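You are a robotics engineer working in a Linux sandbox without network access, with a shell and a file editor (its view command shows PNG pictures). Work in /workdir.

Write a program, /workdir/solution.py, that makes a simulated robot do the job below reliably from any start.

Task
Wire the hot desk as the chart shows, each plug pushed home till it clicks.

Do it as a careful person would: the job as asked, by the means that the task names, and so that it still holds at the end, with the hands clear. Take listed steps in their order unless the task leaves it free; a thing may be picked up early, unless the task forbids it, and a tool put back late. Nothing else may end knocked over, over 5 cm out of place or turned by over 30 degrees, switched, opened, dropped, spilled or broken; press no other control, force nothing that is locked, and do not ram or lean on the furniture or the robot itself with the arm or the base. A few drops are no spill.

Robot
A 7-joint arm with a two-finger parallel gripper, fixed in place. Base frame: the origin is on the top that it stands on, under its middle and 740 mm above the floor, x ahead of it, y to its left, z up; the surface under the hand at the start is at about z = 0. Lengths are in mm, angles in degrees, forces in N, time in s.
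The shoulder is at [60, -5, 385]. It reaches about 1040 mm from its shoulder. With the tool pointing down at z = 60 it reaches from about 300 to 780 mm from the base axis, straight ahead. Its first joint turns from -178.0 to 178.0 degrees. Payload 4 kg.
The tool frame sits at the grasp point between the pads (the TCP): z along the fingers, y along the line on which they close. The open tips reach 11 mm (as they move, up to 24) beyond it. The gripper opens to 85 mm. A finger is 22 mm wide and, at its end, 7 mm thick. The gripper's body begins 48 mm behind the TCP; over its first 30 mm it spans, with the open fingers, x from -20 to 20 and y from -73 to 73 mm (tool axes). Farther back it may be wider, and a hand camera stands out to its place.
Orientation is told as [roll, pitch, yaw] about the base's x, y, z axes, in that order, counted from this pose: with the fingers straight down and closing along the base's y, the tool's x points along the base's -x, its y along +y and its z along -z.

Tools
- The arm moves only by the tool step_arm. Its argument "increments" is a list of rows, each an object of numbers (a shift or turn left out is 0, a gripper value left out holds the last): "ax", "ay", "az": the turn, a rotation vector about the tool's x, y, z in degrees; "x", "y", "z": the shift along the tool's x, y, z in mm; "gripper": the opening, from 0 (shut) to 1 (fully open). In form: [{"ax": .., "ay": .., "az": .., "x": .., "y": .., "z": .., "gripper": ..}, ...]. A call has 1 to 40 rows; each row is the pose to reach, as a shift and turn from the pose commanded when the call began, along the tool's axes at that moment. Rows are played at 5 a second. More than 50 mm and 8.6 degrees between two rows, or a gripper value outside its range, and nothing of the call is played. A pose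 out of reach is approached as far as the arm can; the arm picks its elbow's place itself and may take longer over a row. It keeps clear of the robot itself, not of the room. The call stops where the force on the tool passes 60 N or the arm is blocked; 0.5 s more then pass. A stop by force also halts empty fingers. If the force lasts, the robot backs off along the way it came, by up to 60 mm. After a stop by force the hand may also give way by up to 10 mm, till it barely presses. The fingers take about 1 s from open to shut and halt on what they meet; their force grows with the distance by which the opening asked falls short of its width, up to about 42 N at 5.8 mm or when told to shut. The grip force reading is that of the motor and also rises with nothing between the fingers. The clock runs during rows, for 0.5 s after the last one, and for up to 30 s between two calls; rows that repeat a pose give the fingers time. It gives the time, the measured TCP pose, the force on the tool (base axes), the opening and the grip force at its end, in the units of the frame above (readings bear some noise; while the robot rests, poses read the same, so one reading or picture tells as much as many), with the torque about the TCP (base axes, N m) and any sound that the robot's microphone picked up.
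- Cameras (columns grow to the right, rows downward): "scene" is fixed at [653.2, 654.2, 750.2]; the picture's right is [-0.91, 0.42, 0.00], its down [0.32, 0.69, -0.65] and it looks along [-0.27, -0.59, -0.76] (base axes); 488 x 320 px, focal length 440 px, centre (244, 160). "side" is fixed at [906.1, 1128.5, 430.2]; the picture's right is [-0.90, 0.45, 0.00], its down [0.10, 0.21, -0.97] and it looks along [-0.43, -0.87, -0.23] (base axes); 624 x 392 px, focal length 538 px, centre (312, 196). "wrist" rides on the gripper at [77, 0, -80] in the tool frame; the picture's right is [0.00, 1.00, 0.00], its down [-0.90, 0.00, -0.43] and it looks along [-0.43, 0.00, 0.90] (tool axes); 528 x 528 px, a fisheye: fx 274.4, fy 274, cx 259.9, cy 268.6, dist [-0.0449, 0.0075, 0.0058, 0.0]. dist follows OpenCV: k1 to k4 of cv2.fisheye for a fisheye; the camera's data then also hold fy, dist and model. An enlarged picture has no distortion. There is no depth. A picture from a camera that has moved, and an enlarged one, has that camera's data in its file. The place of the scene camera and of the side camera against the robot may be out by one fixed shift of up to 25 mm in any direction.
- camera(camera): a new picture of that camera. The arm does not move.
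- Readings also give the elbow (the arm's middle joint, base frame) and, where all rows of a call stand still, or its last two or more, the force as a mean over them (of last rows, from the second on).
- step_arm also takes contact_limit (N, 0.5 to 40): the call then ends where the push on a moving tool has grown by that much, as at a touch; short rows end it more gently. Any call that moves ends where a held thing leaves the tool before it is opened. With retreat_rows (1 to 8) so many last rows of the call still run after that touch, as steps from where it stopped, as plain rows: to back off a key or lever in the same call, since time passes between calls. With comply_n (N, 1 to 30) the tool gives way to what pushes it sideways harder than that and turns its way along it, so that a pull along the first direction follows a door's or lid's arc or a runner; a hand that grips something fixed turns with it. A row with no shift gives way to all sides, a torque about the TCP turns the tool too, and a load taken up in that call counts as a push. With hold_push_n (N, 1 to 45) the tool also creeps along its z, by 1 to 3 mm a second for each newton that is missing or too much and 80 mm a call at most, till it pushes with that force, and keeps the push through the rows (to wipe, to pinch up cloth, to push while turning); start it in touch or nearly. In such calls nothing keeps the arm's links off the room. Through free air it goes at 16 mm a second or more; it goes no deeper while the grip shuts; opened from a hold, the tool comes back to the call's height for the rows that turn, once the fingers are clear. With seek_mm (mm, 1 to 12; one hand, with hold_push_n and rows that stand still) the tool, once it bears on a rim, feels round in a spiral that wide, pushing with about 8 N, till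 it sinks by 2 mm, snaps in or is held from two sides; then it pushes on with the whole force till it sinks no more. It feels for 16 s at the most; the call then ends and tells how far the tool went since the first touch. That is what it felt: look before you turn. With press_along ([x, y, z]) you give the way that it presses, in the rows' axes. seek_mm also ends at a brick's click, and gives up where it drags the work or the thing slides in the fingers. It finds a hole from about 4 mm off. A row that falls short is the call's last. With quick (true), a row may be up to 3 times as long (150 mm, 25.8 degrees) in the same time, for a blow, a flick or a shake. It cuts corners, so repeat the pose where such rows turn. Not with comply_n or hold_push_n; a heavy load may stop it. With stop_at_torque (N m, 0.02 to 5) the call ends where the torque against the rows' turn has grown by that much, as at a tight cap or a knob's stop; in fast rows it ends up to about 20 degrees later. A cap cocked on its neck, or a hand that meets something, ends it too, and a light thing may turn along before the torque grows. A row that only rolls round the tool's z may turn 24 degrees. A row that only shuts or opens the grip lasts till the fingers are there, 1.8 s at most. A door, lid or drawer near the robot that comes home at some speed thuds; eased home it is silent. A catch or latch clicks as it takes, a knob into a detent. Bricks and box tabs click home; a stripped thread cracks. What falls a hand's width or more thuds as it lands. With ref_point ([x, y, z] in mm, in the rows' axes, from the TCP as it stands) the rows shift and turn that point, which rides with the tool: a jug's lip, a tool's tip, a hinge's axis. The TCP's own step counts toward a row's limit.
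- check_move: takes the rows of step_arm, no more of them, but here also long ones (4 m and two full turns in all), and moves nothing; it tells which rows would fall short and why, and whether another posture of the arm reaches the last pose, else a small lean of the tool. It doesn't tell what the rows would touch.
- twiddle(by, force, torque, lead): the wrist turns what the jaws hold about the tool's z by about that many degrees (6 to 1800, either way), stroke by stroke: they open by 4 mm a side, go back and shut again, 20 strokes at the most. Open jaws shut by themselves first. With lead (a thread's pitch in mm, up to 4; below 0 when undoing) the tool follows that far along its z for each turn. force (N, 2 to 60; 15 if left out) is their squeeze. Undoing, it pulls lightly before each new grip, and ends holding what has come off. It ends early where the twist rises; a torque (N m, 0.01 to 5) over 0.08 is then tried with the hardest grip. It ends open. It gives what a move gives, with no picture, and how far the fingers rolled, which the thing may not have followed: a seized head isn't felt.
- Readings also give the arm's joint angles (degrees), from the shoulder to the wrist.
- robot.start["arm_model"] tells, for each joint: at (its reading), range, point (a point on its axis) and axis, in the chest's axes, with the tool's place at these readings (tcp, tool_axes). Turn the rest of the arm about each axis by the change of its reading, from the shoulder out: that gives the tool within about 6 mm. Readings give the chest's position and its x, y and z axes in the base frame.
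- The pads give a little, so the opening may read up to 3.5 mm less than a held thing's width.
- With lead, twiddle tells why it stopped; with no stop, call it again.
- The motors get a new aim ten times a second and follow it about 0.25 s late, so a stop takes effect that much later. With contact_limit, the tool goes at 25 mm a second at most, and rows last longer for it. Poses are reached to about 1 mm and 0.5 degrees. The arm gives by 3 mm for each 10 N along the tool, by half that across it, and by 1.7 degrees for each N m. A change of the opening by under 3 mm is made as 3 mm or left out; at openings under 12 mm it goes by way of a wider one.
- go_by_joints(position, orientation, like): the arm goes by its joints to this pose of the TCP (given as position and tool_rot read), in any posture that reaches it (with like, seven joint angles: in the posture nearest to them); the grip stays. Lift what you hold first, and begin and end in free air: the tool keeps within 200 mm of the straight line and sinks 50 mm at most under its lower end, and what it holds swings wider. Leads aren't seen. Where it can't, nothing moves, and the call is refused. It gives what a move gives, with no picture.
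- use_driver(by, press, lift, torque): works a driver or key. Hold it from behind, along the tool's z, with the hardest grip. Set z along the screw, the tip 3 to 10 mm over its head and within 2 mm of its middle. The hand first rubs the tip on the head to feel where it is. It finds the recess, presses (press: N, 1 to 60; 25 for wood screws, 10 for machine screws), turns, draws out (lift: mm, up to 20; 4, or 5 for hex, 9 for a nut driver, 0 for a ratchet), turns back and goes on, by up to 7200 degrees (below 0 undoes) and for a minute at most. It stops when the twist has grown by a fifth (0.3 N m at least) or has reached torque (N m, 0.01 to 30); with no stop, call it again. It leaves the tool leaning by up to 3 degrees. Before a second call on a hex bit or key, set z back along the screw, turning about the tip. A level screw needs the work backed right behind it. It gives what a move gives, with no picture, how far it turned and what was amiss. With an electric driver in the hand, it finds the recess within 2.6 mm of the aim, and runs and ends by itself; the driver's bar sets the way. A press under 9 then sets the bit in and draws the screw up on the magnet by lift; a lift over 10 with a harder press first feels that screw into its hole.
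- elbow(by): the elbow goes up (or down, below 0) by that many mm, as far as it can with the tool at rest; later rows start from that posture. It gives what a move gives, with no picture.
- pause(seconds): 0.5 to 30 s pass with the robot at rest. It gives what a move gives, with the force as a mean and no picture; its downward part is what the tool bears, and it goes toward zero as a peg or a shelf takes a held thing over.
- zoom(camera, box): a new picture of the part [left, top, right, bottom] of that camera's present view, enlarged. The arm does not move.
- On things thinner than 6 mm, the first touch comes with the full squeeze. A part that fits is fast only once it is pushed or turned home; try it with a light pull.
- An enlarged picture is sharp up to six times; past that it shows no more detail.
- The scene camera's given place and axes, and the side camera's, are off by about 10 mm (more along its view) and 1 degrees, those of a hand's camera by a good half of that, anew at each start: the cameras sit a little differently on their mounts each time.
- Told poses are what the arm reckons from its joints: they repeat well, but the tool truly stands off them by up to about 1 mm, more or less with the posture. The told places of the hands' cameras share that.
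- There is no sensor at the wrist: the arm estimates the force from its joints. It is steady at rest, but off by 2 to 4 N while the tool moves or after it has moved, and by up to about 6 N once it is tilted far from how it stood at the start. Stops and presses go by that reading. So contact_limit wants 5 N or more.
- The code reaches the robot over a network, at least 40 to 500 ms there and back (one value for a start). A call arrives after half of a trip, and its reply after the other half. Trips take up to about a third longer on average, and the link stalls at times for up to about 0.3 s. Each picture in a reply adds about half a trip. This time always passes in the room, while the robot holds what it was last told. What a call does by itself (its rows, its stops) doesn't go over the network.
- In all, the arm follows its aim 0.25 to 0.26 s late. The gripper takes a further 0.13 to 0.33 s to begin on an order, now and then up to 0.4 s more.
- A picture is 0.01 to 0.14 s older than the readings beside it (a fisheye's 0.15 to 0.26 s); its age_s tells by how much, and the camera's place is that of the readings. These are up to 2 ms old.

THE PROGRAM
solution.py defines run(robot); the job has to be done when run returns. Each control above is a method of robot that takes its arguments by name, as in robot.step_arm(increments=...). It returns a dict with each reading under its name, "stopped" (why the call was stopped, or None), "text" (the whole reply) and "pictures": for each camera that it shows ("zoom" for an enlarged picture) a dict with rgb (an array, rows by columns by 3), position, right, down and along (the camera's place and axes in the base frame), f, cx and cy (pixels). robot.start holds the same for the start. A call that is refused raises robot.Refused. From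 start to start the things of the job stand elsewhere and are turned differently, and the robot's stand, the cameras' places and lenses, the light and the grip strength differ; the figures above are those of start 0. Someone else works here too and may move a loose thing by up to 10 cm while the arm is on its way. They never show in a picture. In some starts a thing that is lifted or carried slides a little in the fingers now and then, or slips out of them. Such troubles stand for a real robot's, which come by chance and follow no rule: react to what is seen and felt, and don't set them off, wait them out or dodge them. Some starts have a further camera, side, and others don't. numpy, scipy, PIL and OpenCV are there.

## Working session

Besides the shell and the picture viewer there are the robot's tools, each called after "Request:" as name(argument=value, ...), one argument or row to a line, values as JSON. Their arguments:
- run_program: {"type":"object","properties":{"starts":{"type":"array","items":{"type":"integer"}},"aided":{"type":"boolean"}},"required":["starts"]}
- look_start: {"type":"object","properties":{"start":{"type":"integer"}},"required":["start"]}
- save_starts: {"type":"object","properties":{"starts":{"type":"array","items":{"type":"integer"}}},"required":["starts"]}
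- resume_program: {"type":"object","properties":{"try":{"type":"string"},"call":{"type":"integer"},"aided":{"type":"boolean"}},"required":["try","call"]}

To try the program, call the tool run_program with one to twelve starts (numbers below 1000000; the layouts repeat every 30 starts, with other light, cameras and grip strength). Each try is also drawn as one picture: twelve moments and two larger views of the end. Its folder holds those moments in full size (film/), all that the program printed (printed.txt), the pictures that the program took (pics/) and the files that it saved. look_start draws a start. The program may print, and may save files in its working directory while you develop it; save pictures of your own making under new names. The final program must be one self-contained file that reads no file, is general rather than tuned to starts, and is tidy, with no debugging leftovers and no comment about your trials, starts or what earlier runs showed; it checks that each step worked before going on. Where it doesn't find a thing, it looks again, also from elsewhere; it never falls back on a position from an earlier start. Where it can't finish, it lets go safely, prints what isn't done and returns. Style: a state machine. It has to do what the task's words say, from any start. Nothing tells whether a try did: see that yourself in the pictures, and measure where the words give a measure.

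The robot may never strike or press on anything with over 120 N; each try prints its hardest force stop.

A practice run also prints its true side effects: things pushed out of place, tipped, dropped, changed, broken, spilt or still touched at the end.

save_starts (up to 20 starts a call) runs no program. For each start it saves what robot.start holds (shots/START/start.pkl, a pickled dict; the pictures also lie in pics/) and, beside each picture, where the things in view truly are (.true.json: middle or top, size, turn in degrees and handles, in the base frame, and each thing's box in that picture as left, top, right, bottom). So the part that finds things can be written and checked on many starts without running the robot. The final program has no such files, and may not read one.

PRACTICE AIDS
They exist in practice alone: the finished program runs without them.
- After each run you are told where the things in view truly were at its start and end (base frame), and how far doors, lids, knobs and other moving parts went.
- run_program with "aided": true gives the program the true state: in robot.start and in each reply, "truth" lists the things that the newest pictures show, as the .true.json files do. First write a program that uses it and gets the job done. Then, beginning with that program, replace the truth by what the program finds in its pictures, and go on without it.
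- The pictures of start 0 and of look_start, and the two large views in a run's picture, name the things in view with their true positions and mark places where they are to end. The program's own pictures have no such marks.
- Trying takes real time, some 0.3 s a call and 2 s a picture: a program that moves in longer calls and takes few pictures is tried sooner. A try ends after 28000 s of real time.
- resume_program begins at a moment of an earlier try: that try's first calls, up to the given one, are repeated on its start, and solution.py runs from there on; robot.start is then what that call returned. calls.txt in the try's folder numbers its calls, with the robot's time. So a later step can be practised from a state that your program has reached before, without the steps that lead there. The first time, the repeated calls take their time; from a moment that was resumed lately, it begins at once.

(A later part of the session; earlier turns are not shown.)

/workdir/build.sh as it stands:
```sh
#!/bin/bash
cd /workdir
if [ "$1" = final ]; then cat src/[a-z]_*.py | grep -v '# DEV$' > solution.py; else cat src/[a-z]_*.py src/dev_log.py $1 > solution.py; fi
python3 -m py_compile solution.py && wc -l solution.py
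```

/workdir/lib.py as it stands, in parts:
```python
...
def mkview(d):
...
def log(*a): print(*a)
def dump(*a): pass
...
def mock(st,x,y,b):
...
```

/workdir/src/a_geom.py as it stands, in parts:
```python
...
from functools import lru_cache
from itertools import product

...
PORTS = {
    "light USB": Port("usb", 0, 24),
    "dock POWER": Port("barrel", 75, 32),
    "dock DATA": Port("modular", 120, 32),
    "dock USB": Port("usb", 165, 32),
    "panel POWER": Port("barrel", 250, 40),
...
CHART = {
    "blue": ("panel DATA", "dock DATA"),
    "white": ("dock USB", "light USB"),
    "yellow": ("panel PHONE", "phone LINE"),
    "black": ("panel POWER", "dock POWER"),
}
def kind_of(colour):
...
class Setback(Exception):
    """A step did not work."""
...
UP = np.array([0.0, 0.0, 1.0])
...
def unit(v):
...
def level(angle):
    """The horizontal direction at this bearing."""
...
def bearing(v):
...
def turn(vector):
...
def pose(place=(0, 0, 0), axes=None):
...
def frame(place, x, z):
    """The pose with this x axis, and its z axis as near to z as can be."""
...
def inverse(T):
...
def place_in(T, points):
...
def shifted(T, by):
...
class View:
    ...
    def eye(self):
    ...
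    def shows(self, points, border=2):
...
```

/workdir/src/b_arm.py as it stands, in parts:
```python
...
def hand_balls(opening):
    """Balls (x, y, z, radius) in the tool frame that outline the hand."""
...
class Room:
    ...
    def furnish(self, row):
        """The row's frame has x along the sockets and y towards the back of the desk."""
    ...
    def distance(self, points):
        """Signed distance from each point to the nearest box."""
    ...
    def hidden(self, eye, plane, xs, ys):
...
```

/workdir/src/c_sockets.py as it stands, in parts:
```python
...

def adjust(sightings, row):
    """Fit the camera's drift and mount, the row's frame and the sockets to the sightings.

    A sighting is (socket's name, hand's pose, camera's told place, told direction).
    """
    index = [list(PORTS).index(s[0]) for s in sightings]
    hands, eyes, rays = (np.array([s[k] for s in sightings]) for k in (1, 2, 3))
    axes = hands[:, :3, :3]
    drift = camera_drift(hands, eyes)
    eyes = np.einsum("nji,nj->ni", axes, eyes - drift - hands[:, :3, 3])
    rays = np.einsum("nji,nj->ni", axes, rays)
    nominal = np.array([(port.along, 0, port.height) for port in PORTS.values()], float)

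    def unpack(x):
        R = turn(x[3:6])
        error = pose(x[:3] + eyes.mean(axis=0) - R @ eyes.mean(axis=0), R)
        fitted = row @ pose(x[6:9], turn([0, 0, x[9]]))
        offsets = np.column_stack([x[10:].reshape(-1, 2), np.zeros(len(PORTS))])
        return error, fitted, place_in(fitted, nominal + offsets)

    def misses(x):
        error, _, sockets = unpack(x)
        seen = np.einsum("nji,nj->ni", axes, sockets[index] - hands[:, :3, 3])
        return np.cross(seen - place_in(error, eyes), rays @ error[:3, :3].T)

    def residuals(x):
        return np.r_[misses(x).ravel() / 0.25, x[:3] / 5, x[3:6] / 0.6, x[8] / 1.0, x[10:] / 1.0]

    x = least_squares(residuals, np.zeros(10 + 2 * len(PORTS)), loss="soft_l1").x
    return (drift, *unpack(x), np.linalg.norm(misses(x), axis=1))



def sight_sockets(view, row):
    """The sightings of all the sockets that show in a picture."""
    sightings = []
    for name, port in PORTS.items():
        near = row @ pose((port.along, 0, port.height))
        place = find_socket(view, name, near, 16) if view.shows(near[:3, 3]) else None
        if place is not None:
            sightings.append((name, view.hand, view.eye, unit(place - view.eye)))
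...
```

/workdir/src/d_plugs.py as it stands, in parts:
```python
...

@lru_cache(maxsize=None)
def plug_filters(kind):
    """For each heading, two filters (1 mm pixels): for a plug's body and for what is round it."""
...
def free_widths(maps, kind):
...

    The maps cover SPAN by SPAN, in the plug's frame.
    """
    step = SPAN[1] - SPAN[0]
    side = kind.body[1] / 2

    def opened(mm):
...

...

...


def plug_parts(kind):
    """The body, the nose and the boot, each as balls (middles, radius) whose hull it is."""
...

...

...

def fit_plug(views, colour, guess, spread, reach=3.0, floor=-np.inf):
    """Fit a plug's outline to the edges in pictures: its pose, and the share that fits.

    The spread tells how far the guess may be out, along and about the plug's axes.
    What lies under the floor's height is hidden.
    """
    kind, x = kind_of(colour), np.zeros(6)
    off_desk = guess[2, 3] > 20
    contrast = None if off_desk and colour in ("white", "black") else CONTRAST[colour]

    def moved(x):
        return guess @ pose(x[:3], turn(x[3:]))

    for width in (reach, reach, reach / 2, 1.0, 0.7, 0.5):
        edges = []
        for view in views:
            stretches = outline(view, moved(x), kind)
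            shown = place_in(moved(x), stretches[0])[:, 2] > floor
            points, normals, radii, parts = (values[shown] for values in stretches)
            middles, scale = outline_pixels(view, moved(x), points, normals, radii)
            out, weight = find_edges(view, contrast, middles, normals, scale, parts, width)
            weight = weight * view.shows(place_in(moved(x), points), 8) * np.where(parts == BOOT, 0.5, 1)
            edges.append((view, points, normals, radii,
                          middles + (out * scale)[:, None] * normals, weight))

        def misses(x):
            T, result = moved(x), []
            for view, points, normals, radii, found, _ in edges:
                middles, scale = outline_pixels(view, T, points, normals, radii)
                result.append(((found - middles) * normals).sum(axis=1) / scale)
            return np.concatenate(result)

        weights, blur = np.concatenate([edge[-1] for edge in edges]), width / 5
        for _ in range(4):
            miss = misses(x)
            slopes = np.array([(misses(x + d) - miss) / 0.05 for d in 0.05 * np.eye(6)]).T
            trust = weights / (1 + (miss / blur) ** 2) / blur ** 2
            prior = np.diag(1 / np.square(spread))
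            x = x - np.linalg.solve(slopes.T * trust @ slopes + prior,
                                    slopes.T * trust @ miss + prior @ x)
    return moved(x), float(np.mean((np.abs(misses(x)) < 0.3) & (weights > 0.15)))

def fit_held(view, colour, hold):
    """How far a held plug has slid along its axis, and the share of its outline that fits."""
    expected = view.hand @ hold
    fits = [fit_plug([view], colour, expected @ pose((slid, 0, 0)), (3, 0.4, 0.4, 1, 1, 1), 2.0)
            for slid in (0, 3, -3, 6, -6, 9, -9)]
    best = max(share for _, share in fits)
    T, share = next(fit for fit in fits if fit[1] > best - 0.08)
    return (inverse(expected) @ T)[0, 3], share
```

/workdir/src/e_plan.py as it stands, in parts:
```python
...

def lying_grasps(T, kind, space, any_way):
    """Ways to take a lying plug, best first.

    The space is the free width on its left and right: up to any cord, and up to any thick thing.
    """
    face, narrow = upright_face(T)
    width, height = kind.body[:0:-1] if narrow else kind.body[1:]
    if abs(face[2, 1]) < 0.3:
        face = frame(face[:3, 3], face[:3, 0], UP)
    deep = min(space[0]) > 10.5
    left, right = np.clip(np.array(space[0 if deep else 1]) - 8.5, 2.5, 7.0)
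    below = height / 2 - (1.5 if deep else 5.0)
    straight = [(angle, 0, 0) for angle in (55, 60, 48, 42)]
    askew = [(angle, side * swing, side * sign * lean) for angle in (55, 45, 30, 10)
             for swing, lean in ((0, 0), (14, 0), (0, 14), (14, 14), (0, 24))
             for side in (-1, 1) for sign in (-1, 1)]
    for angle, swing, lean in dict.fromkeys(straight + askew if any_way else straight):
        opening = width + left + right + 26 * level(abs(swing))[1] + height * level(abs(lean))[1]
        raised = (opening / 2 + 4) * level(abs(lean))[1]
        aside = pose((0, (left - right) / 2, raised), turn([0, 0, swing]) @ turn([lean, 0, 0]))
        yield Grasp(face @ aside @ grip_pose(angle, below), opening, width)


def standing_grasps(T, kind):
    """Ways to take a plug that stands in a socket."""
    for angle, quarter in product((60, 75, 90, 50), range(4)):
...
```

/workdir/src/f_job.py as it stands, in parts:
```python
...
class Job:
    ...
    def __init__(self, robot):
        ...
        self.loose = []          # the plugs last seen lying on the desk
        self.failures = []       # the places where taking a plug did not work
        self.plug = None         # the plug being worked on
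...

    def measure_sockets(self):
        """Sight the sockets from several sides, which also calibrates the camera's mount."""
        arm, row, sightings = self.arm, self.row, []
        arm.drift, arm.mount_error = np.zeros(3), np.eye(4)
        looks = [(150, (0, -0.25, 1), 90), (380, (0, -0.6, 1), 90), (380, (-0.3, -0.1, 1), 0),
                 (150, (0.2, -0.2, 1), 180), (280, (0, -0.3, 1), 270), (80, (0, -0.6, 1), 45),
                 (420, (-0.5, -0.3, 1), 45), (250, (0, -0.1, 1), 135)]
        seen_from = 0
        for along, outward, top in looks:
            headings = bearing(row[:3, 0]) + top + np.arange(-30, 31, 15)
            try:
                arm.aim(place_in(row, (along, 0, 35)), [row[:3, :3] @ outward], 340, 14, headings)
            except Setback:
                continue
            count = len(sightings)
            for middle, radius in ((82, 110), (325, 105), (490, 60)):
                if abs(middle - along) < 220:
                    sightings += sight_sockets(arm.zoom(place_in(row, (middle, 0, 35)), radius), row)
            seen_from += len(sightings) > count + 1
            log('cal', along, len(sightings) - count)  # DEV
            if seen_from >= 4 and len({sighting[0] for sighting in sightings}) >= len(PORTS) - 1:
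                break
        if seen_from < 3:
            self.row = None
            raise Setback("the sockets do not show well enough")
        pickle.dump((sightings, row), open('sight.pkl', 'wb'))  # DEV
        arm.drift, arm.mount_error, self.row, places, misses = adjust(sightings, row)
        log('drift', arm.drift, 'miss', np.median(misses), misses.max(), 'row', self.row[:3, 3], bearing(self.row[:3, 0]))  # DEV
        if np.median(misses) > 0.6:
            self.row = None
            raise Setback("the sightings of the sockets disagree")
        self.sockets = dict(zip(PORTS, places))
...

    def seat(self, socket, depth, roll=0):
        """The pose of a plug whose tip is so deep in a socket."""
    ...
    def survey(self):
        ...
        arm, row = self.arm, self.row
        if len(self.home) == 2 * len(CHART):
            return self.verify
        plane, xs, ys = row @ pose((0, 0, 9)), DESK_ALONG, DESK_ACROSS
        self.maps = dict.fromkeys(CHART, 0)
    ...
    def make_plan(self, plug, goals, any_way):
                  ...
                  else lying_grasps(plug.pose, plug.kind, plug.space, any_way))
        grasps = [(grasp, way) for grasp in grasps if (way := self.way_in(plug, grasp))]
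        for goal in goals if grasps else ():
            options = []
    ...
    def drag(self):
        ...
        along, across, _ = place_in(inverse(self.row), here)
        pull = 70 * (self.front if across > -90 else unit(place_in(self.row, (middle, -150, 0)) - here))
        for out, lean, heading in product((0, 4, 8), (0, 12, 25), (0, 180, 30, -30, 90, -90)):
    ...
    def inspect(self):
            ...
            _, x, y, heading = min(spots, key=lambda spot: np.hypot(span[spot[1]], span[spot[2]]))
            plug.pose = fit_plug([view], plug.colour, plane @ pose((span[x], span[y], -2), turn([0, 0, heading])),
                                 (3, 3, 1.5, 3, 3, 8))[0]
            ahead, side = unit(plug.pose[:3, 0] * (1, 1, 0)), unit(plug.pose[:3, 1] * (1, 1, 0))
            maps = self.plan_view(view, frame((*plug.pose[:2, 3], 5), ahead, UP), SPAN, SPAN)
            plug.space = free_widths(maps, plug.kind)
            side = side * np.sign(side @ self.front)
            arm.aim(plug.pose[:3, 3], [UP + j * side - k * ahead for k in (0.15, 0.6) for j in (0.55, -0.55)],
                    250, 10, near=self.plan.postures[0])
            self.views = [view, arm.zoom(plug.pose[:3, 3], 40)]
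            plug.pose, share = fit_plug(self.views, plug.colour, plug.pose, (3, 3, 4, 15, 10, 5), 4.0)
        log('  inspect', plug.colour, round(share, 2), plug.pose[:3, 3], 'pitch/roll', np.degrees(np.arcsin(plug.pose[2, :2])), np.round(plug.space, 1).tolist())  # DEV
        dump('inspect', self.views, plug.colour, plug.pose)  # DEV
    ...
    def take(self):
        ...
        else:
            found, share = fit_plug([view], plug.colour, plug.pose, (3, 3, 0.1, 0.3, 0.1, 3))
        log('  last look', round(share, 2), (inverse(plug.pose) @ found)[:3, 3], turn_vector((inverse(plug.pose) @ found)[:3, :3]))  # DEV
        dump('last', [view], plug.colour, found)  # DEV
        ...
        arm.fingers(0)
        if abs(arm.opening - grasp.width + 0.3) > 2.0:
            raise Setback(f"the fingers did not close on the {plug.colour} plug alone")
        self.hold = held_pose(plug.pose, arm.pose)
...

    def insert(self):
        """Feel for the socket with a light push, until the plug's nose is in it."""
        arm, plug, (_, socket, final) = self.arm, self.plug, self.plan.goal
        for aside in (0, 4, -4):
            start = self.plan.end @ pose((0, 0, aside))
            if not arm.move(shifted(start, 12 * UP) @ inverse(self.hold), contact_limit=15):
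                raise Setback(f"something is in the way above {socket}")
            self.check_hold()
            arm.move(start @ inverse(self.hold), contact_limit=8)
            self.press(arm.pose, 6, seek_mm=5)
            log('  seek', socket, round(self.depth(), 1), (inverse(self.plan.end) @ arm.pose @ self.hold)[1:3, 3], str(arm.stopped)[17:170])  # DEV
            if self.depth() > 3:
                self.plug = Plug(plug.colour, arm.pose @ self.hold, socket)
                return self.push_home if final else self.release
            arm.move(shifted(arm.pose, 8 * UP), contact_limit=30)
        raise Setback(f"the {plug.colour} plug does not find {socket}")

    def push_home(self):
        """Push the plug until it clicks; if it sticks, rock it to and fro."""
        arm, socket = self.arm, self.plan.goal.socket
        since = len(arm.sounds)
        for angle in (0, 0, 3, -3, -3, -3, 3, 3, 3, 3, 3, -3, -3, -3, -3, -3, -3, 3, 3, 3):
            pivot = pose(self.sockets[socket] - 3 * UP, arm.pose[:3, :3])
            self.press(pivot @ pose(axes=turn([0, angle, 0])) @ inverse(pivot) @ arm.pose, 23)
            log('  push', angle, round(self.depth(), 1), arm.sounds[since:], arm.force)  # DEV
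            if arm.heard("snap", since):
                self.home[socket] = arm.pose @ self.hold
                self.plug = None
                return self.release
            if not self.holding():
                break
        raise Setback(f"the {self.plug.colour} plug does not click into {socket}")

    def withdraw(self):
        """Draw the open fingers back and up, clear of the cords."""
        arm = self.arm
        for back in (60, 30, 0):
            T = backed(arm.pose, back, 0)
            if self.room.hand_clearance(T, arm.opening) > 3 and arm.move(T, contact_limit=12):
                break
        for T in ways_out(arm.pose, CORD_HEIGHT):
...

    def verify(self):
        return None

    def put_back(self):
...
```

View /workdir/v/c.png

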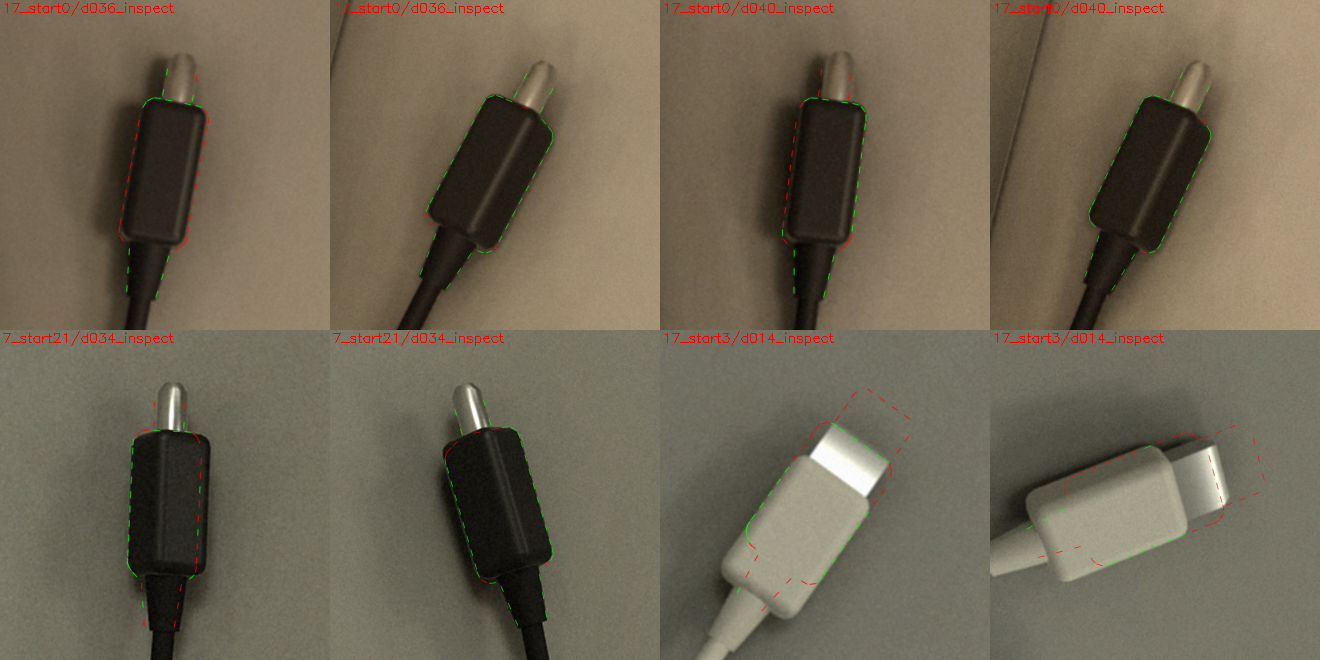

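```bash
cd /workdir && python3 - <<'E'
p='src/c_sockets.py'; s=open(p).read()
i=s.index('def adjust')
s=s[:i]+'''def adjust(sightings, row):
    """Fit the camera's drift and mount and the row's frame to sightings of the sockets.

    A sighting is (socket's name, number of the look, hand's pose, camera's told place, told
    direction).  At each look the hand may stand a little off its readings.
    Also returns by how much the rays miss the sockets.
    """
    names, looks, hands, eyes, rays = (np.array(column) for column in zip(*sightings))
    looks = np.unique(looks, return_inverse=True)[1]
    axes = hands[:, :3, :3]
    drift = camera_drift(hands, eyes)
    eyes = np.einsum("nji,nj->ni", axes, eyes - drift - hands[:, :3, 3])
    rays = np.einsum("nji,nj->ni", axes, rays)
    sockets = [(PORTS[name].along, 0, PORTS[name].height) for name in names]
    spread = np.r_[5, 5, 5, 0.4, 0.4, 0.4, 100, 100, 0.4, 10,
                   np.tile([0.5, 0.5, 0.5, 0.03, 0.03, 0.03], looks.max() + 1)]

    def unpack(x):
        R = turn(x[3:6])
        error = pose(x[:3] + eyes.mean(axis=0) - R @ eyes.mean(axis=0), R)
        return error, row @ pose(x[6:9], turn([0, 0, x[9]]))

    def misses(x):
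        error, fitted = unpack(x)
        off = x[10:].reshape(-1, 6)[looks]
        seen = np.einsum("nji,nj->ni", turn(off[:, 3:]) @ axes,
                         place_in(fitted, sockets) - hands[:, :3, 3] - off[:, :3])
        return np.cross(seen - place_in(error, eyes), rays @ error[:3, :3].T)

    def residuals(x):
        return np.r_[np.arcsinh(misses(x).ravel() / 0.3) * 2, x / spread]

    x = least_squares(residuals, np.zeros(len(spread))).x
    return (drift, *unpack(x), np.linalg.norm(misses(x), axis=1))


def sight_sockets(view, row, look, search):
    """The sightings of all the sockets that show in a picture."""
    sightings = []
    for name, port in PORTS.items():
        near = row @ pose((port.along, 0, port.height))
        place = find_socket(view, name, near, search) if view.shows(near[:3, 3]) else None
        if place is not None:
            ray = view.told[:3, :3] @ view.pose[:3, :3].T @ unit(place - view.eye)
            sightings.append((name, look, view.hand, view.told[:3, 3], ray))
    return sightings


'''
open(p,'w').write(s)

p='src/f_job.py'; s=open(p).read()
i=s.index('    def measure_sockets'); j=s.index('    def seat(')
s=s[:i]+'''    def measure_sockets(self):
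        """Sight the sockets from many sides, which also calibrates the camera's mount."""
        arm, sightings, misses = self.arm, [], [np.inf]
        looks = [(150, (0, -0.25, 1), 90), (380, (0, -0.6, 1), 90), (380, (-0.3, -0.1, 1), 0),
                 (150, (0.2, -0.2, 1), 180), (280, (0, -0.3, 1), 270), (80, (0, -0.6, 1), 45),
                 (420, (0.2, -0.3, 1), 180), (300, (0, -0.9, 1), 270)]
        for look, (along, outward, top) in enumerate(looks):
            row = self.row
            headings = bearing(row[:3, 0]) + top + np.arange(-30, 31, 15)
            try:
                arm.aim(place_in(row, (along, 0, 35)), [row[:3, :3] @ outward], 320, 14, headings)
            except Setback:
                continue
            count = len(sightings)  # DEV
            for middle, radius in ((82, 110), (325, 105), (490, 60)):
                if abs(middle - along) < 220:
                    view = arm.zoom(place_in(row, (middle, 0, 35)), radius)
                    sightings += sight_sockets(view, row, look, 21)
            if len(sightings) > 3:
                arm.drift, arm.mount_error, self.row, misses = adjust(sightings, row)
            log('cal', along, len(sightings) - count, self.row[:3, 3], bearing(self.row[:3, 0]))  # DEV
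        log('drift', arm.drift, 'miss', round(np.median(misses), 2), round(max(misses), 2), 'row', self.row[:3, 3], round(bearing(self.row[:3, 0]), 2))  # DEV
        if len({sighting[1] for sighting in sightings}) < 3 or np.median(misses) > 0.6:
            raise Setback("the sockets do not show well enough")
        self.sockets = {name: place_in(self.row, (port.along, 0, port.height))
                        for name, port in PORTS.items()}
        self.front = -self.row[:3, 1]
        self.room.furnish(self.row)
        return self.survey

'''+s[j:]
open(p,'w').write(s)

p='src/d_plugs.py'; s=open(p).read()
i=s.index('def fit_plug'); j=s.index('def fit_held')
s=s[:i]+'''def fit_plug(views, colour, guess, spread, reach=3.0, floor=-np.inf):
    """Fit a plug's outline to the edges in pictures: its pose, and the share that fits.

    The spread tells how far the guess may be out, along and about the plug's axes.  All the
    pictures but the last may be shifted a little.  What lies under the floor's height is hidden.
    """
    kind = kind_of(colour)
    prior = np.diag(1 / np.square([*spread, *[0.4] * (2 * len(views) - 2)]))
    x = np.zeros(len(prior))
    off_desk = guess[2, 3] > 20
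    contrast = None if off_desk and colour in ("white", "black") else CONTRAST[colour]

    def moved(x):
        return guess @ pose(x[:3], turn(x[3:6]))

    def shown(x, T, k, stretches):
        middles, scale = outline_pixels(views[k], T, *stretches)
        return middles + scale[:, None] * np.r_[x, 0, 0][6 + 2 * k:8 + 2 * k], scale

    def misses(x):
        T, result = moved(x), []
        for k, (stretches, found, _) in enumerate(edges):
            middles, scale = shown(x, T, k, stretches)
            result.append(((found - middles) * stretches[1]).sum(axis=1) / scale)
        return np.concatenate(result)

    for width in (reach, reach, reach / 2, 1.0, 0.7, 0.5):
        T, edges = moved(x), []
        for k, view in enumerate(views):
            stretches = outline(view, T, kind)
            above = place_in(T, stretches[0])[:, 2] > floor
            points, normals, radii, parts = (values[above] for values in stretches)
            middles, scale = shown(x, T, k, (points, normals, radii))
            out, weight = find_edges(view, contrast, middles, normals, scale, parts, width)
            weight = weight * view.shows(place_in(T, points), 8) * np.where(parts == BOOT, 0.5, 1)
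            edges.append(((points, normals, radii), middles + (out * scale)[:, None] * normals, weight))
        weights, blur = np.concatenate([edge[-1] for edge in edges]), width / 5
        for _ in range(4):
            miss = misses(x)
            slopes = np.array([(misses(x + d) - miss) / 0.05 for d in 0.05 * np.eye(len(x))]).T
            trust = weights / (1 + (miss / blur) ** 2) / blur ** 2
            x = x - np.linalg.solve(slopes.T * trust @ slopes + prior,
                                    slopes.T * trust @ miss + prior @ x)
    return moved(x), float(np.mean((np.abs(misses(x)) < 0.3) & (weights > 0.15)))


def best_fit(fits, tolerance):
    """The first of the fits that is about as good as the best."""
    best = max(share for _, share in fits)
    return next(fit for fit in fits if fit[1] >= best - tolerance)


def resting(T, kind):
    """A plug's pose, let down until it touches the desk."""
    lowest = min(place_in(T, points)[:, 2].min() - radius for points, radius in plug_parts(kind))
    return shifted(T, -lowest * UP)


def fit_lying(views, colour, guess):
    """Fit a plug on or near the desk; it may be rolled, and its cord may tilt it or lift it."""
    kind = kind_of(colour)
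    guesses = [resting(guess @ pose((along, 0, 0), turn([roll, 0, 0])), kind)
               for roll in (0, 30, -30, 60, -60, 90) for along in (0, -7)]
    guesses += [shifted(guess @ pose(axes=turn([0, 25, 0])), up * UP) for up in (6, 14)]
    T, share = best_fit([fit_plug(views, colour, T, (3, 3, 4, 15, 10, 5), 4.0) for T in guesses], 0.03)
    face = upright_face(resting(T, kind))[0]
    tight = (3, 3, 0.1, 2, 1, 3) if abs(upright_face(T)[0][2, 2] - T[2, 2]) < 1e-6 else (3, 0.1, 3, 2, 3, 1)
    return best_fit([fit_plug(views, colour, resting(T, kind), tight, 2.0), (T, share)], 0.04)


'''+s[j:]
s=s.replace('''    fits = [fit_plug([view], colour, expected @ pose((slid, 0, 0)), (3, 0.4, 0.4, 1, 1, 1), 2.0)
            for slid in (0, 3, -3, 6, -6, 9, -9)]
    best = max(share for _, share in fits)
    T, share = next(fit for fit in fits if fit[1] > best - 0.08)
''','''    T, share = best_fit([fit_plug([view], colour, expected @ pose((slid, 0, 0)),
                                  (3, 0.4, 0.4, 1, 1, 1), 2.0)
                         for slid in (0, 3, -3, 6, -6, 9, -9)], 0.08)
''')
open(p,'w').write(s)
E
cat > t11.py <<'E'
from lib import *
for run in sys.argv[1:]:
  for f in sorted(glob.glob(f'runs/{run}/d*inspect.pkl')):
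    tag,vs,c,poses=pickle.load(open(f,'rb'))
    if len(vs)<2: continue
    V=[mkview(d) for d in vs]; T0=poses[0]; g=frame((*T0[:2,3],6),T0[:3,0]*(1,1,0),UP)
    t=time.time(); T,sh=fit_lying(V,c,g); s0=fit_plug(V,c,T0,(.01,)*6,0.5)[1]
    def d(T): return f"z {T[2,3]:.1f} low {T[2,3]-resting(T,kind_of(c))[2,3]:.1f} p/r {np.degrees(np.arcsin(T[2,:2])).round()}"
    print(f[9:-12],c,'old',round(s0,2),d(T0),'| new',round(sh,2),d(T),(inverse(g)@T)[:2,3].round(1),round(time.time()-t,1))
E
python3 t11.py 017_start0 017_start21 017_start3
```

```text
start0/d001 black old 0.76 z 5.0 low -1.5 p/r [-1. -4.] | new 0.91 z 2.8 low -3.4 p/r [-0. -1.] [ 0.5 -1.2] 1.1
start0/d005 yellow old 0.91 z 6.2 low -0.4 p/r [ 0. -1.] | new 0.95 z 4.2 low -2.3 p/r [-0. -0.] [ 0.3 -1.1] 1.2
start0/d008 yellow old 0.81 z 7.6 low 1.1 p/r [0. 1.] | new 0.92 z 5.2 low -1.4 p/r [ 0. -0.] [ 0.7 -1.3] 1.1
start0/d016 yellow old 0.81 z 9.2 low -0.1 p/r [-12.  -2.] | new 0.93 z 6.8 low -2.3 p/r [-12.  -0.] [ 0.6 -1.4] 1.1
start0/d020 white old 0.88 z 5.1 low -0.1 p/r [0. 2.] | new 0.86 z 5.0 low -0.2 p/r [0. 2.] [-0.1 -0.1] 1.2
start0/d024 white old 0.82 z 7.0 low 0.1 p/r [-10.   1.] | new 0.88 z 5.1 low -1.9 p/r [-9.  3.] [0.5 1. ] 1.3
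start0/d028 blue old 0.67 z 12.4 low -1.0 p/r [-22.   5.] | new 0.9 z 9.3 low -3.2 p/r [-21.   1.] [0.5 1.7] 2.1
start0/d032 blue old 0.78 z 6.0 low -0.8 p/r [ 0. -2.] | new 0.89 z 4.0 low -2.7 p/r [-0. -2.] [ 0.5 -1.2] 2.1
start0/d036 black old 0.78 z 5.9 low -0.3 p/r [0. 3.] | new 0.88 z 3.6 low -2.6 p/r [-1.  2.] [0.7 1.3] 1.7
start0/d038 black old 0.77 z 5.2 low -1.3 p/r [-1.  6.] | new 0.78 z 6.2 low -0.1 p/r [-1.  2.] [-0.2 -0.6] 1.7
start0/d040 black old 0.75 z 5.0 low -1.7 p/r [-2.  6.] | new 0.85 z 2.9 low -3.4 p/r [-1.  2.] [0.3 1.2] 1.7
start0/d043 black old 0.8 z 5.6 low -1.0 p/r [-2.  6.] | new 0.88 z 3.9 low -2.3 p/r [-1. 89.] [0.3 0.9] 1.7
start0/d047 black old 0.77 z 6.2 low -0.0 p/r [-0.  3.] | new 0.9 z 3.8 low -2.3 p/r [-1.  0.] [0.5 1.3] 2.1
start21/d001 yellow old 0.93 z 6.4 low -0.4 p/r [-0.  3.] | new 0.93 z 6.6 low -0.2 p/r [-0.  2.] [-0.1 -0.1] 2.1
start21/d009 white old 1.0 z 5.1 low 0.0 p/r [-0. -0.] | new 1.0 z 5.1 low 0.0 p/r [-0. -0.] [ 0.1 -0. ] 2.1
start21/d013 white old 0.95 z 3.9 low -1.2 p/r [-0.  1.] | new 0.94 z 5.0 low 0.0 p/r [-0.  0.] [-0.2 -0.6] 2.1
start21/d018 blue old 0.92 z 6.8 low 0.1 p/r [0. 1.] | new 0.91 z 6.5 low -0.1 p/r [-0.  1.] [0.1 0.1] 2.1
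start21/d022 blue old 0.94 z 6.2 low -0.5 p/r [-0. -1.] | new 0.94 z 6.6 low -0.0 p/r [-0. -1.] [-0.1  0.2] 2.1
start21/d026 black old 0.85 z 10.2 low 1.2 p/r [-16.  -4.] | new 0.85 z 8.7 low -0.1 p/r [-16.  -0.] [ 0.3 -0.8] 2.0
start21/d030 black old 0.96 z 5.4 low -0.7 p/r [-0.  1.] | new 0.92 z 6.0 low -0.1 p/r [-0.  1.] [-0.1 -0.3] 1.4
start21/d034 black old 0.68 z 10.0 low 3.4 p/r [-2. -4.] | new 0.95 z 7.8 low 0.3 p/r [-1. 30.] [ 0.9 -1.2] 1.7
start21/d038 black old 0.82 z 6.5 low 0.0 p/r [ 0. -6.] | new 0.95 z 5.2 low -1.2 p/r [-1. -4.] [ 0.3 -0.7] 1.4
start21/d042 black old 0.81 z 6.1 low -0.1 p/r [-1. -2.] | new 0.95 z 4.2 low -1.9 p/r [-1.  0.] [ 0.4 -1. ] 2.1
start3/d001 yellow old 0.86 z 6.0 low -0.9 p/r [-0.  4.] | new 0.92 z 6.7 low 0.1 p/r [-0.  1.] [-0.1  0.4] 2.1
start3/d009 white old 0.85 z 6.8 low 1.6 p/r [-0. -2.] | new 0.87 z 5.2 low -0.2 p/r [ 1. -3.] [0.3 0.8] 2.0
start3/d014 white old 0.35 z 4.0 low -1.9 p/r [-3. -5.] | new 0.85 z 7.1 low 1.3 p/r [-3. -2.] [-7.6  1.5] 2.1
start3/d015 blue old 0.95 z 8.6 low 2.1 p/r [-0.  0.] | new 0.98 z 6.6 low 0.0 p/r [ 0. -1.] [0.4 1.1] 2.1
start3/d019 blue old 0.82 z 6.5 low -0.4 p/r [-1.  4.] | new 0.81 z 6.9 low 0.0 p/r [-0.  4.] [-0.2  0.2] 1.3
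start3/d023 white old 0.9 z 6.5 low 1.3 p/r [ 0. -2.] | new 0.88 z 7.7 low 2.5 p/r [-0. -2.] [-0.1 -0.7] 1.2
start3/d028 black old 0.86 z 8.5 low 2.1 p/r [-1.  2.] | new 0.92 z 6.4 low 0.1 p/r [-1.  1.] [0.4 1.3] 1.5
start3/d032 yellow old 0.87 z 11.9 low 0.3 p/r [-14. -20.] | new 0.86 z 12.1 low 0.6 p/r [-14. -20.] [-0.   0.1] 1.3
start3/d036 black old 0.87 z 6.3 low 0.1 p/r [-1.  1.] | new 0.94 z 6.1 low 0.0 p/r [0. 1.] [ 0.  -0.1] 1.2
```

```bash
cd /workdir && python3 - <<'E'
p='src/d_plugs.py'; s=open(p).read()
s=s.replace("def plug_parts(kind):","@lru_cache(maxsize=None)\ndef plug_parts(kind):")
i=s.index('def fit_plug'); j=s.index('    def misses(x):\n        T, result')
s=s[:i]+'''def resting(T, kind):
    """A plug's pose, let down until it touches the desk."""
    lowest = min(place_in(T, points)[:, 2].min() - radius for points, radius in plug_parts(kind))
    return shifted(T, -lowest * UP)


def fit_plug(views, colour, guess, spread, reach=3.0, floor=-np.inf, on_desk=False):
    """Fit a plug's outline to the edges in pictures: its pose, and the share that fits.

    The spread tells how far the guess may be out, along and about the plug's axes.  The
    pictures may be out by a percent in scale, and all but the last by a small shift.
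    What lies under the floor's height is hidden.
    """
    kind = kind_of(colour)
    prior = np.diag(1 / np.square([*spread, 1.0, *[0.3] * (2 * len(views) - 2)]))
    x = np.zeros(len(prior))
    contrast = None if guess[2, 3] > 20 and colour in ("white", "black") else CONTRAST[colour]

    def moved(x):
        T = guess @ pose(x[:3], turn(x[3:6]))
        return resting(T, kind) if on_desk else T

    def shown(x, T, k, stretches):
        points, normals, radii = stretches
        middles, scale = outline_pixels(views[k], T, points * (1 + x[6] / 100), normals, radii)
        return middles + scale[:, None] * np.r_[x, 0, 0][7 + 2 * k:9 + 2 * k], scale

'''+s[j:]
i=s.index('def resting',s.index('def best_fit')); j=s.index('def fit_held')
s=s[:i]+'''def fit_lying(views, colour, guess):
    """Fit a plug on or near the desk; it may be rolled, and its cord may tilt it or lift it."""
    kind, spread = kind_of(colour), (3, 3, 4, 15, 10, 5)
    guesses = [resting(guess @ pose((along, 0, 0), turn([roll, 0, 0])), kind)
               for roll in (0, 30, -30, 60, -60, 90) for along in (0, -7)]
    guesses += [shifted(guess @ pose(axes=turn([0, 25, 0])), up * UP) for up in (6, 14)]
    T, share = best_fit([fit_plug(views, colour, T, spread, 4.0) for T in guesses], 0.03)
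    over_desk = T[2, 3] - resting(T, kind)[2, 3]
    rests = fit_plug(views, colour, T, spread, 3.0, on_desk=True)
    return rests if over_desk < 2 else best_fit([rests, (T, share)], 0.03)


'''+s[j:]
open(p,'w').write(s)
E
python3 t11.py 017_start0 017_start21 017_start3
```

```text
start0/d001 black old 0.81 z 5.0 low -1.5 p/r [-1. -4.] | new 0.91 z 6.0 low 0.0 p/r [ 0. -1.] [0.1 0.5] 1.2
start0/d005 yellow old 0.99 z 6.2 low -0.4 p/r [ 0. -1.] | new 0.98 z 6.6 low 0.0 p/r [0. 1.] [-0.   0.2] 1.7
start0/d008 yellow old 0.86 z 7.6 low 1.1 p/r [0. 1.] | new 0.98 z 6.7 low 0.0 p/r [0. 1.] [ 0.5 -0.5] 2.1
start0/d016 yellow old 0.91 z 9.2 low -0.1 p/r [-12.  -2.] | new 0.93 z 9.1 low 0.0 p/r [-12.  -0.] [ 0.3 -0. ] 2.1
start0/d020 white old 0.91 z 5.1 low -0.1 p/r [0. 2.] | new 0.89 z 5.1 low 0.0 p/r [-0.  1.] [ 0. -0.] 2.0
start0/d024 white old 0.85 z 7.0 low 0.1 p/r [-10.   1.] | new 0.88 z 6.9 low 0.0 p/r [-9.  3.] [ 0.3 -0. ] 2.0
start0/d028 blue old 0.8 z 12.4 low -1.0 p/r [-22.   5.] | new 0.9 z 12.6 low 0.0 p/r [-21.   1.] [-0.  -0.1] 2.0
start0/d032 blue old 0.89 z 6.0 low -0.8 p/r [ 0. -2.] | new 0.93 z 6.6 low 0.0 p/r [-1. -0.] [0.1 0.3] 2.1
start0/d036 black old 0.74 z 5.9 low -0.3 p/r [0. 3.] | new 0.95 z 6.1 low 0.0 p/r [-0. -1.] [ 0.5 -0. ] 1.9
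start0/d038 black old 0.77 z 5.2 low -1.3 p/r [-1.  6.] | new 0.92 z 6.1 low 0.0 p/r [-0. -0.] [ 0.2 -0.4] 2.0
start0/d040 black old 0.78 z 5.0 low -1.7 p/r [-2.  6.] | new 0.92 z 6.2 low 0.0 p/r [-1. -0.] [-0.1 -0.6] 2.0
start0/d043 black old 0.84 z 5.6 low -1.0 p/r [-2.  6.] | new 0.92 z 6.1 low 0.0 p/r [-1. -0.] [ 0.2 -0.2] 1.9
start0/d047 black old 0.8 z 6.2 low -0.0 p/r [-0.  3.] | new 0.92 z 6.1 low 0.0 p/r [-1. -1.] [0.4 0.1] 1.9
start21/d001 yellow old 0.94 z 6.4 low -0.4 p/r [-0.  3.] | new 0.96 z 6.6 low 0.0 p/r [-0.  0.] [-0.  -0.1] 2.1
start21/d009 white old 1.0 z 5.1 low 0.0 p/r [-0. -0.] | new 1.0 z 5.4 low 0.0 p/r [-1. -2.] [0.1 0.1] 1.7
start21/d013 white old 0.95 z 3.9 low -1.2 p/r [-0.  1.] | new 0.96 z 5.0 low 0.0 p/r [-0.  0.] [-0.2 -0.6] 1.0
start21/d018 blue old 0.94 z 6.8 low 0.1 p/r [0. 1.] | new 0.95 z 6.6 low 0.0 p/r [-0.  1.] [0.1 0.1] 1.1
start21/d022 blue old 0.97 z 6.2 low -0.5 p/r [-0. -1.] | new 0.96 z 6.6 low 0.0 p/r [-0.  0.] [-0.1  0.2] 1.2
start21/d026 black old 0.88 z 10.2 low 1.2 p/r [-16.  -4.] | new 0.93 z 8.7 low 0.0 p/r [-16. -74.] [ 0.3 -0.8] 1.1
start21/d030 black old 0.92 z 5.4 low -0.7 p/r [-0.  1.] | new 0.95 z 6.1 low 0.0 p/r [-0.  1.] [ 0.1 -0.4] 1.0
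start21/d034 black old 0.7 z 10.0 low 3.4 p/r [-2. -4.] | new 0.96 z 7.4 low 0.0 p/r [-1. 31.] [ 1.  -1.4] 1.1
start21/d038 black old 0.82 z 6.5 low 0.0 p/r [ 0. -6.] | new 0.9 z 6.2 low 0.0 p/r [-1.  0.] [ 0.4 -0.2] 1.3
start21/d042 black old 0.9 z 6.1 low -0.1 p/r [-1. -2.] | new 0.92 z 6.1 low 0.0 p/r [-1.  0.] [0.2 0. ] 1.1
start3/d001 yellow old 0.9 z 6.0 low -0.9 p/r [-0.  4.] | new 0.94 z 6.6 low 0.0 p/r [-0.  1.] [-0.2  0.4] 1.1
start3/d009 white old 0.85 z 6.8 low 1.6 p/r [-0. -2.] | new 0.89 z 5.2 low 0.0 p/r [-0. -1.] [0.2 0.9] 1.1
start3/d014 white old 0.41 z 4.0 low -1.9 p/r [-3. -5.] | new 0.89 z 5.6 low 0.0 p/r [-3. -1.] [-7.5  0.7] 1.1
start3/d015 blue old 0.97 z 8.6 low 2.1 p/r [-0.  0.] | new 0.97 z 6.6 low 0.0 p/r [-0. -1.] [0.3 1.2] 1.2
start3/d019 blue old 0.84 z 6.5 low -0.4 p/r [-1.  4.] | new 0.83 z 6.9 low 0.0 p/r [-0.  3.] [-0.2  0.2] 2.1
start3/d023 white old 0.91 z 6.5 low 1.3 p/r [ 0. -2.] | new 0.89 z 5.3 low 0.0 p/r [-0. -2.] [0.3 0.7] 2.0
start3/d028 black old 0.91 z 8.5 low 2.1 p/r [-1.  2.] | new 0.91 z 6.5 low 0.0 p/r [-2.  3.] [0.4 1.2] 1.8
start3/d032 yellow old 0.9 z 11.9 low 0.3 p/r [-14. -20.] | new 0.9 z 11.8 low 0.0 p/r [-15. -21.] [-0. -0.] 2.0
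start3/d036 black old 0.84 z 6.3 low 0.1 p/r [-1.  1.] | new 0.85 z 6.1 low 0.0 p/r [0. 1.] [ 0.  -0.1] 1.8
```

```bash
cd /workdir && python3 - <<'E'
p='src/d_plugs.py'; s=open(p).read()
s=s.replace('''    The maps cover SPAN by SPAN, in the plug's frame.
    """
    step = SPAN[1] - SPAN[0]
    side = kind.body[1] / 2
''','''    The maps cover SPAN by SPAN, in the plug's frame.  Black close beside it is its shadow.
    """
    step = SPAN[1] - SPAN[0]
    side = kind.body[1] / 2
    maps = {**maps, "black": maps["black"] * (np.abs(SPAN) > side + 5)[:, None]}
''')
open(p,'w').write(s)

p='src/e_plan.py'; s=open(p).read()
i=s.index('def lying_grasps'); j=s.index('def standing_grasps')
s=s[:i]+'''def lying_grasps(T, kind, space, any_way):
    """Ways to take a lying plug, best first; those for any way only serve to move it.

    The space is the free width on its left and right: up to any cord, and up to any thick thing.
    """
    face, narrow = upright_face(T)
    width, height = kind.body[:0:-1] if narrow else kind.body[1:]
    roll = np.degrees(np.arctan2(face[2, 1], face[2, 2]))
    face = rolled(face, -roll if abs(roll) < 12 else -roll / 2)
    deep = min(space[0]) > 10.5
    left, right = np.clip(np.array(space[0 if deep else 1]) - 8.5, 2.5, 7.0)
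    ways = [(angle, 0, 0, 0) for angle in (55, 60, 48, 42)]
    if any_way:
        ways += sorted(product((55, 42, 28, 10), (0, 14, -14, 28, -28), (0, 12, -12, 24, -24), (0, 180)),
                       key=lambda w: abs(w[1]) / 14 + abs(w[2]) / 10 + w[3] / 200 - w[0] / 60)
    for angle, swing, lean, flip in ways:
        opening = width + left + right + 26 * level(abs(swing))[1] + height * level(abs(lean))[1]
        aside = pose((0, (left - right) / 2, 0), turn([0, 0, swing + flip]) @ turn([lean, 0, 0]))
        tool = face @ aside @ grip_pose(angle, height / 2 - 1.5)
        tips = place_in(tool, hand_balls(opening)[:, :3])[:, 2].min()
        least = 1.5 if deep or lean else 4.5
        yield Grasp(shifted(tool, max(0.0, least - tips) * UP), opening, width)


'''+s[j:]
open(p,'w').write(s)

p='src/f_job.py'; s=open(p).read()
s=s.replace('''            plug.pose = fit_plug([view], plug.colour, plane @ pose((span[x], span[y], -2), turn([0, 0, heading])),
                                 (3, 3, 1.5, 3, 3, 8))[0]
            ahead, side = unit(plug.pose[:3, 0] * (1, 1, 0)), unit(plug.pose[:3, 1] * (1, 1, 0))
            maps = self.plan_view(view, frame((*plug.pose[:2, 3], 5), ahead, UP), SPAN, SPAN)
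            plug.space = free_widths(maps, plug.kind)
            side = side * np.sign(side @ self.front)
''','''            plug.pose = plane @ pose((span[x], span[y], -2), turn([0, 0, heading]))
            ahead, side = plug.pose[:3, 0], plug.pose[:3, 1] * np.sign(plug.pose[:3, 1] @ self.front)
''')
s=s.replace('''            plug.pose, share = fit_plug(self.views, plug.colour, plug.pose, (3, 3, 4, 15, 10, 5), 4.0)
''','''            plug.pose, share = fit_lying(self.views, plug.colour, plug.pose)
            plane = frame((*plug.pose[:2, 3], 5), plug.pose[:3, 0] * (1, 1, 0), UP)
            plug.space = free_widths(self.plan_view(view, plane, SPAN, SPAN), plug.kind)
''')
s=s.replace('''            found, share = fit_plug([view], plug.colour, plug.pose, (3, 3, 0.1, 0.3, 0.1, 3))
''','''            level_face = upright_face(plug.pose)[0] if False else None
            found, share = fit_plug([view], plug.colour, plug.pose, (3, 3, 0.1, 0.3, 0.1, 3))
''').replace("            level_face = upright_face(plug.pose)[0] if False else None\n","")
s=s.replace('''found, share = fit_plug([view], plug.colour, plug.pose, (3, 3, 0.1, 0.3, 0.1, 3))''','''narrow = upright_face(plug.pose)[1]
            spread = (3, 0.1, 3, 0.3, 3, 0.1) if narrow else (3, 3, 0.1, 0.3, 0.1, 3)
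            found, share = fit_plug([view], plug.colour, plug.pose, spread)''')
s=s.replace('''        grasps = [(grasp, way) for grasp in grasps if (way := self.way_in(plug, grasp))]
''','''        grasps = list(islice(((grasp, way) for grasp in grasps if (way := self.way_in(plug, grasp))), 14))
''')
s=s.replace('''        if abs(arm.opening - grasp.width + 0.3) > 2.0:
''','''        if not -1.5 < arm.opening - grasp.width < 1.5:
            log('  opening', arm.opening, grasp.width)  # DEV
''')
i=s.index('    def insert(self)'); j=s.index('    def withdraw(self')
s=s[:i]+'''    def insert(self):
        """Lower the plug with a light push, and feel round if its nose lands on the rim."""
        arm, plug, (_, socket, final) = self.arm, self.plug, self.plan.goal
        entered = 0.28 * plug.kind.nose[0]
        for aside in (0, 3, -3):
            start = self.plan.end @ pose((0, 0, aside))
            if not arm.move(shifted(start, 12 * UP) @ inverse(self.hold), contact_limit=15):
                raise Setback(f"something is in the way above {socket}")
            self.check_hold()
            arm.move(start @ inverse(self.hold), contact_limit=8)
            aimed = arm.pose
            self.press(aimed, 9)
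            log('  light', socket, round(self.depth(), 1), (inverse(self.plan.end) @ arm.pose @ self.hold)[1:3, 3])  # DEV
            if self.depth() > entered:
                self.press(shifted(arm.pose, (arm.pose - aimed)[:3, 3] * (1, 1, 0)), 9)
            else:
                self.press(arm.pose, 9, seek_mm=5)
            log('  in', round(self.depth(), 1), (inverse(self.plan.end) @ arm.pose @ self.hold)[1:3, 3], str(arm.stopped)[17:170])  # DEV
            if self.depth() > entered:
                self.plug = Plug(plug.colour, arm.pose @ self.hold, socket)
                return self.push_home if final else self.release
            arm.move(shifted(arm.pose, 8 * UP), contact_limit=30)
        raise Setback(f"the {plug.colour} plug does not find {socket}")

    def push_home(self):
        """Push the plug straight in until it clicks; if it sticks, rock it to and fro."""
        arm, socket = self.arm, self.plan.goal.socket
        since = len(arm.sounds)
        pivot = pose(self.sockets[socket], arm.pose[:3, :3])
        from_pivot = inverse(pivot) @ arm.pose
        for force, angle in [(16, 0), (22, 0), (25, 0), (25, 3), (25, -3), (25, 6), (25, -6),
                             (25, 9), (25, -9), (31, 0), (31, 3), (31, -3)]:
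            T = pivot @ pose(axes=turn([0, angle, 0])) @ from_pivot
            T[2, 3] = arm.pose[2, 3]
            self.press(T, force)
            log('  push', force, angle, round(self.depth(), 1), arm.sounds[since:], (inverse(self.plan.end) @ arm.pose @ self.hold)[1:3, 3], arm.force)  # DEV
            if arm.heard("snap", since):
                self.press(arm.pose, 20)
                self.home[socket] = self.plan.end
                self.plug = None
                return self.release
            if not self.holding():
                break
        raise Setback(f"the {self.plug.colour} plug does not click into {socket}")

'''+s[j:]
s=s.replace('''    def verify(self):
        return None
''','''    def seen_in(self, socket, colour):
        """Look at a plug that has clicked in: its pose, or None if the socket shows empty."""
        arm, place, side = self.arm, self.sockets[socket], self.row[:3, 0]
        seated = shifted(self.home[socket], -(HOVER + kind_of(colour).nose[0]) * UP)
        for slant in (None, 0, -0.5, 0.5):
            if slant is not None:
                try:
                    arm.aim(place, [self.front + k * UP + slant * side for k in (0.8, 1.3, 2)], 270, 10)
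                except Setback:
                    continue
            ray = unit(place - (arm.pose @ arm.mount)[:3, 3])
            if ray @ (arm.pose @ arm.mount)[:3, 2] < 0.85 or ray[2] < -0.92 or ray @ self.front > -0.3:
                continue
            view = arm.zoom(seated[:3, 3], 38)
            if find_socket(view, socket, pose(place, self.row[:3, :3]), 4) is not None:
                return None
            T, share = best_fit([fit_plug([view], colour, shifted(seated, up * UP), (2, 1, 0.3, 5, 2, 2),
                                          2.0, place[2]) for up in (0, 3, 6)], 0.1)
            log('  seen', socket, slant, round(share, 2), round(T[2, 3] - seated[2, 3], 1))  # DEV
            dump('seen', [view], colour, T)  # DEV
            if share > 0.55:
                return T
        return seated

    def verify(self):
        """See that the plugs are still home, and take up again any that is not."""
        self.verified = len(self.arm.sounds)
        for socket in sorted(self.home, key=lambda socket: PORTS[socket].along):
            colour = next(colour for colour, ends in CHART.items() if socket in ends)
            T = self.seen_in(socket, colour)
            if T is None:
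                del self.home[socket]
            elif T[2, 3] - self.seat(socket, kind_of(colour).nose[0])[2, 3] > 3.5:
                del self.home[socket]
                self.standing.append(Plug(colour, T, socket))
        return self.finish if len(self.home) == 2 * len(CHART) else self.survey

    def finish(self):
        """Leave the hand open, high over the front of the desk."""
        self.arm.aim(place_in(self.row, (280, -180, 0)), [UP, UP + 0.3 * self.front], 450, 20)
        return None
''')
s=s.replace('''        if len(self.home) == 2 * len(CHART):
            return self.verify
''','''        if len(self.home) == 2 * len(CHART) or arm.heard("pop", self.verified):
            return self.verify
''')
s=s.replace('''        self.failures = []  ''','''        self.standing = []       # the plugs that stand in sockets without being home
        self.verified = 0        # how many sounds had been heard when the plugs were last checked
        self.failures = []  ''')
s=s.replace("pull = 70 *","pull = 50 *")
open(p,'w').write(s)
p='src/a_geom.py'; s=open(p).read()
s=s.replace("from itertools import product","from itertools import islice, product")
open(p,'w').write(s)
E
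./build.sh; cat > t12.py <<'E'
from lib import *
# coverage of plans for a second plug anywhere round its anchor
st,x,y,b={'A':(0,707,233.4,225),'B':(21,285,385,0),'C':(12,636.3,162.7,225)}[sys.argv[1]]
j=mock(st,x,y,b); j.maps={c:np.zeros((len(DESK_ACROSS),len(DESK_ALONG)),np.float32) for c in CHART}
colour,anchor=sys.argv[2],sys.argv[3]
j.home={anchor:0}; a=PORTS[anchor].along
for r in (200,290):
  out=[]
  for az in range(-15,-180,-15):
    c=np.array([a,0,0])+r*level(az); s=''
    for dh in (-30,0,30):
        p=Plug(colour,j.row@pose((c[0],c[1],6.5),turn([0,0,az+dh])))
        if j.room.distance(p.pose[:3,3])<8: s+='#'; continue
        s+='D' if j.make_plan(p,j.goals(p),False) else 'r' if j.make_plan(p,j.desk_goals(p),True) else '.'
    out.append(f'{az}:{s}')
  print(sys.argv[1:],r,' '.join(out),flush=True)
E
nproc; time (python3 t12.py B yellow "phone LINE" & python3 t12.py A yellow "phone LINE" & python3 t12.py A white "light USB" & python3 t12.py B white "light USB" & wait)
```

```text
1756 solution.py
2
['B', 'white', 'light USB'] 200 -15:rrr -30:rDD -45:DDD -60:DDD -75:DDD -90:DDr -105:DDr -120:rr. -135:### -150:### -165:###
['A', 'white', 'light USB'] 200 -15:rrr -30:rrr -45:Drr -60:Drr -75:DDr -90:DDr -105:DDr -120:rr. -135:### -150:### -165:###
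['B', 'white', 'light USB'] 290 -15:rrD -30:DDD -45:DDD -60:DDD -75:DDD -90:DDD -105:DDr -120:... -135:### -150:### -165:###
['A', 'yellow', 'phone LINE'] 200 -15:rrD -30:rDD -45:DDD -60:DDD -75:DDD -90:DDD -105:DDD -120:DDD -135:rDD -150:rDr -165:.rr
['A', 'white', 'light USB'] 290 -15:rrD -30:DDD -45:DDD -60:DDD -75:DDr -90:DDr -105:DDr -120:rrr -135:### -150:### -165:###
['A', 'yellow', 'phone LINE'] 290 -15:DDr -30:Drr -45:... -60:### -75:### -90:rrD -105:rDD -120:rDD -135:rDD -150:rDD -165:rrD
['B', 'yellow', 'phone LINE'] 200 -15:... -30:.rr -45:.rD -60:.rD -75:.rD -90:.rr -105:.rr -120:.rr -135:..r -150:..r -165:..r
['B', 'yellow', 'phone LINE'] 290 -15:... -30:... -45:.rr -60:.rD -75:.rD -90:rrD -105:.rD -120:.rD -135:.rD -150:.rr -165:Drr
real	2m48.762s
user	4m2.572s
sys	0m1.420s
```

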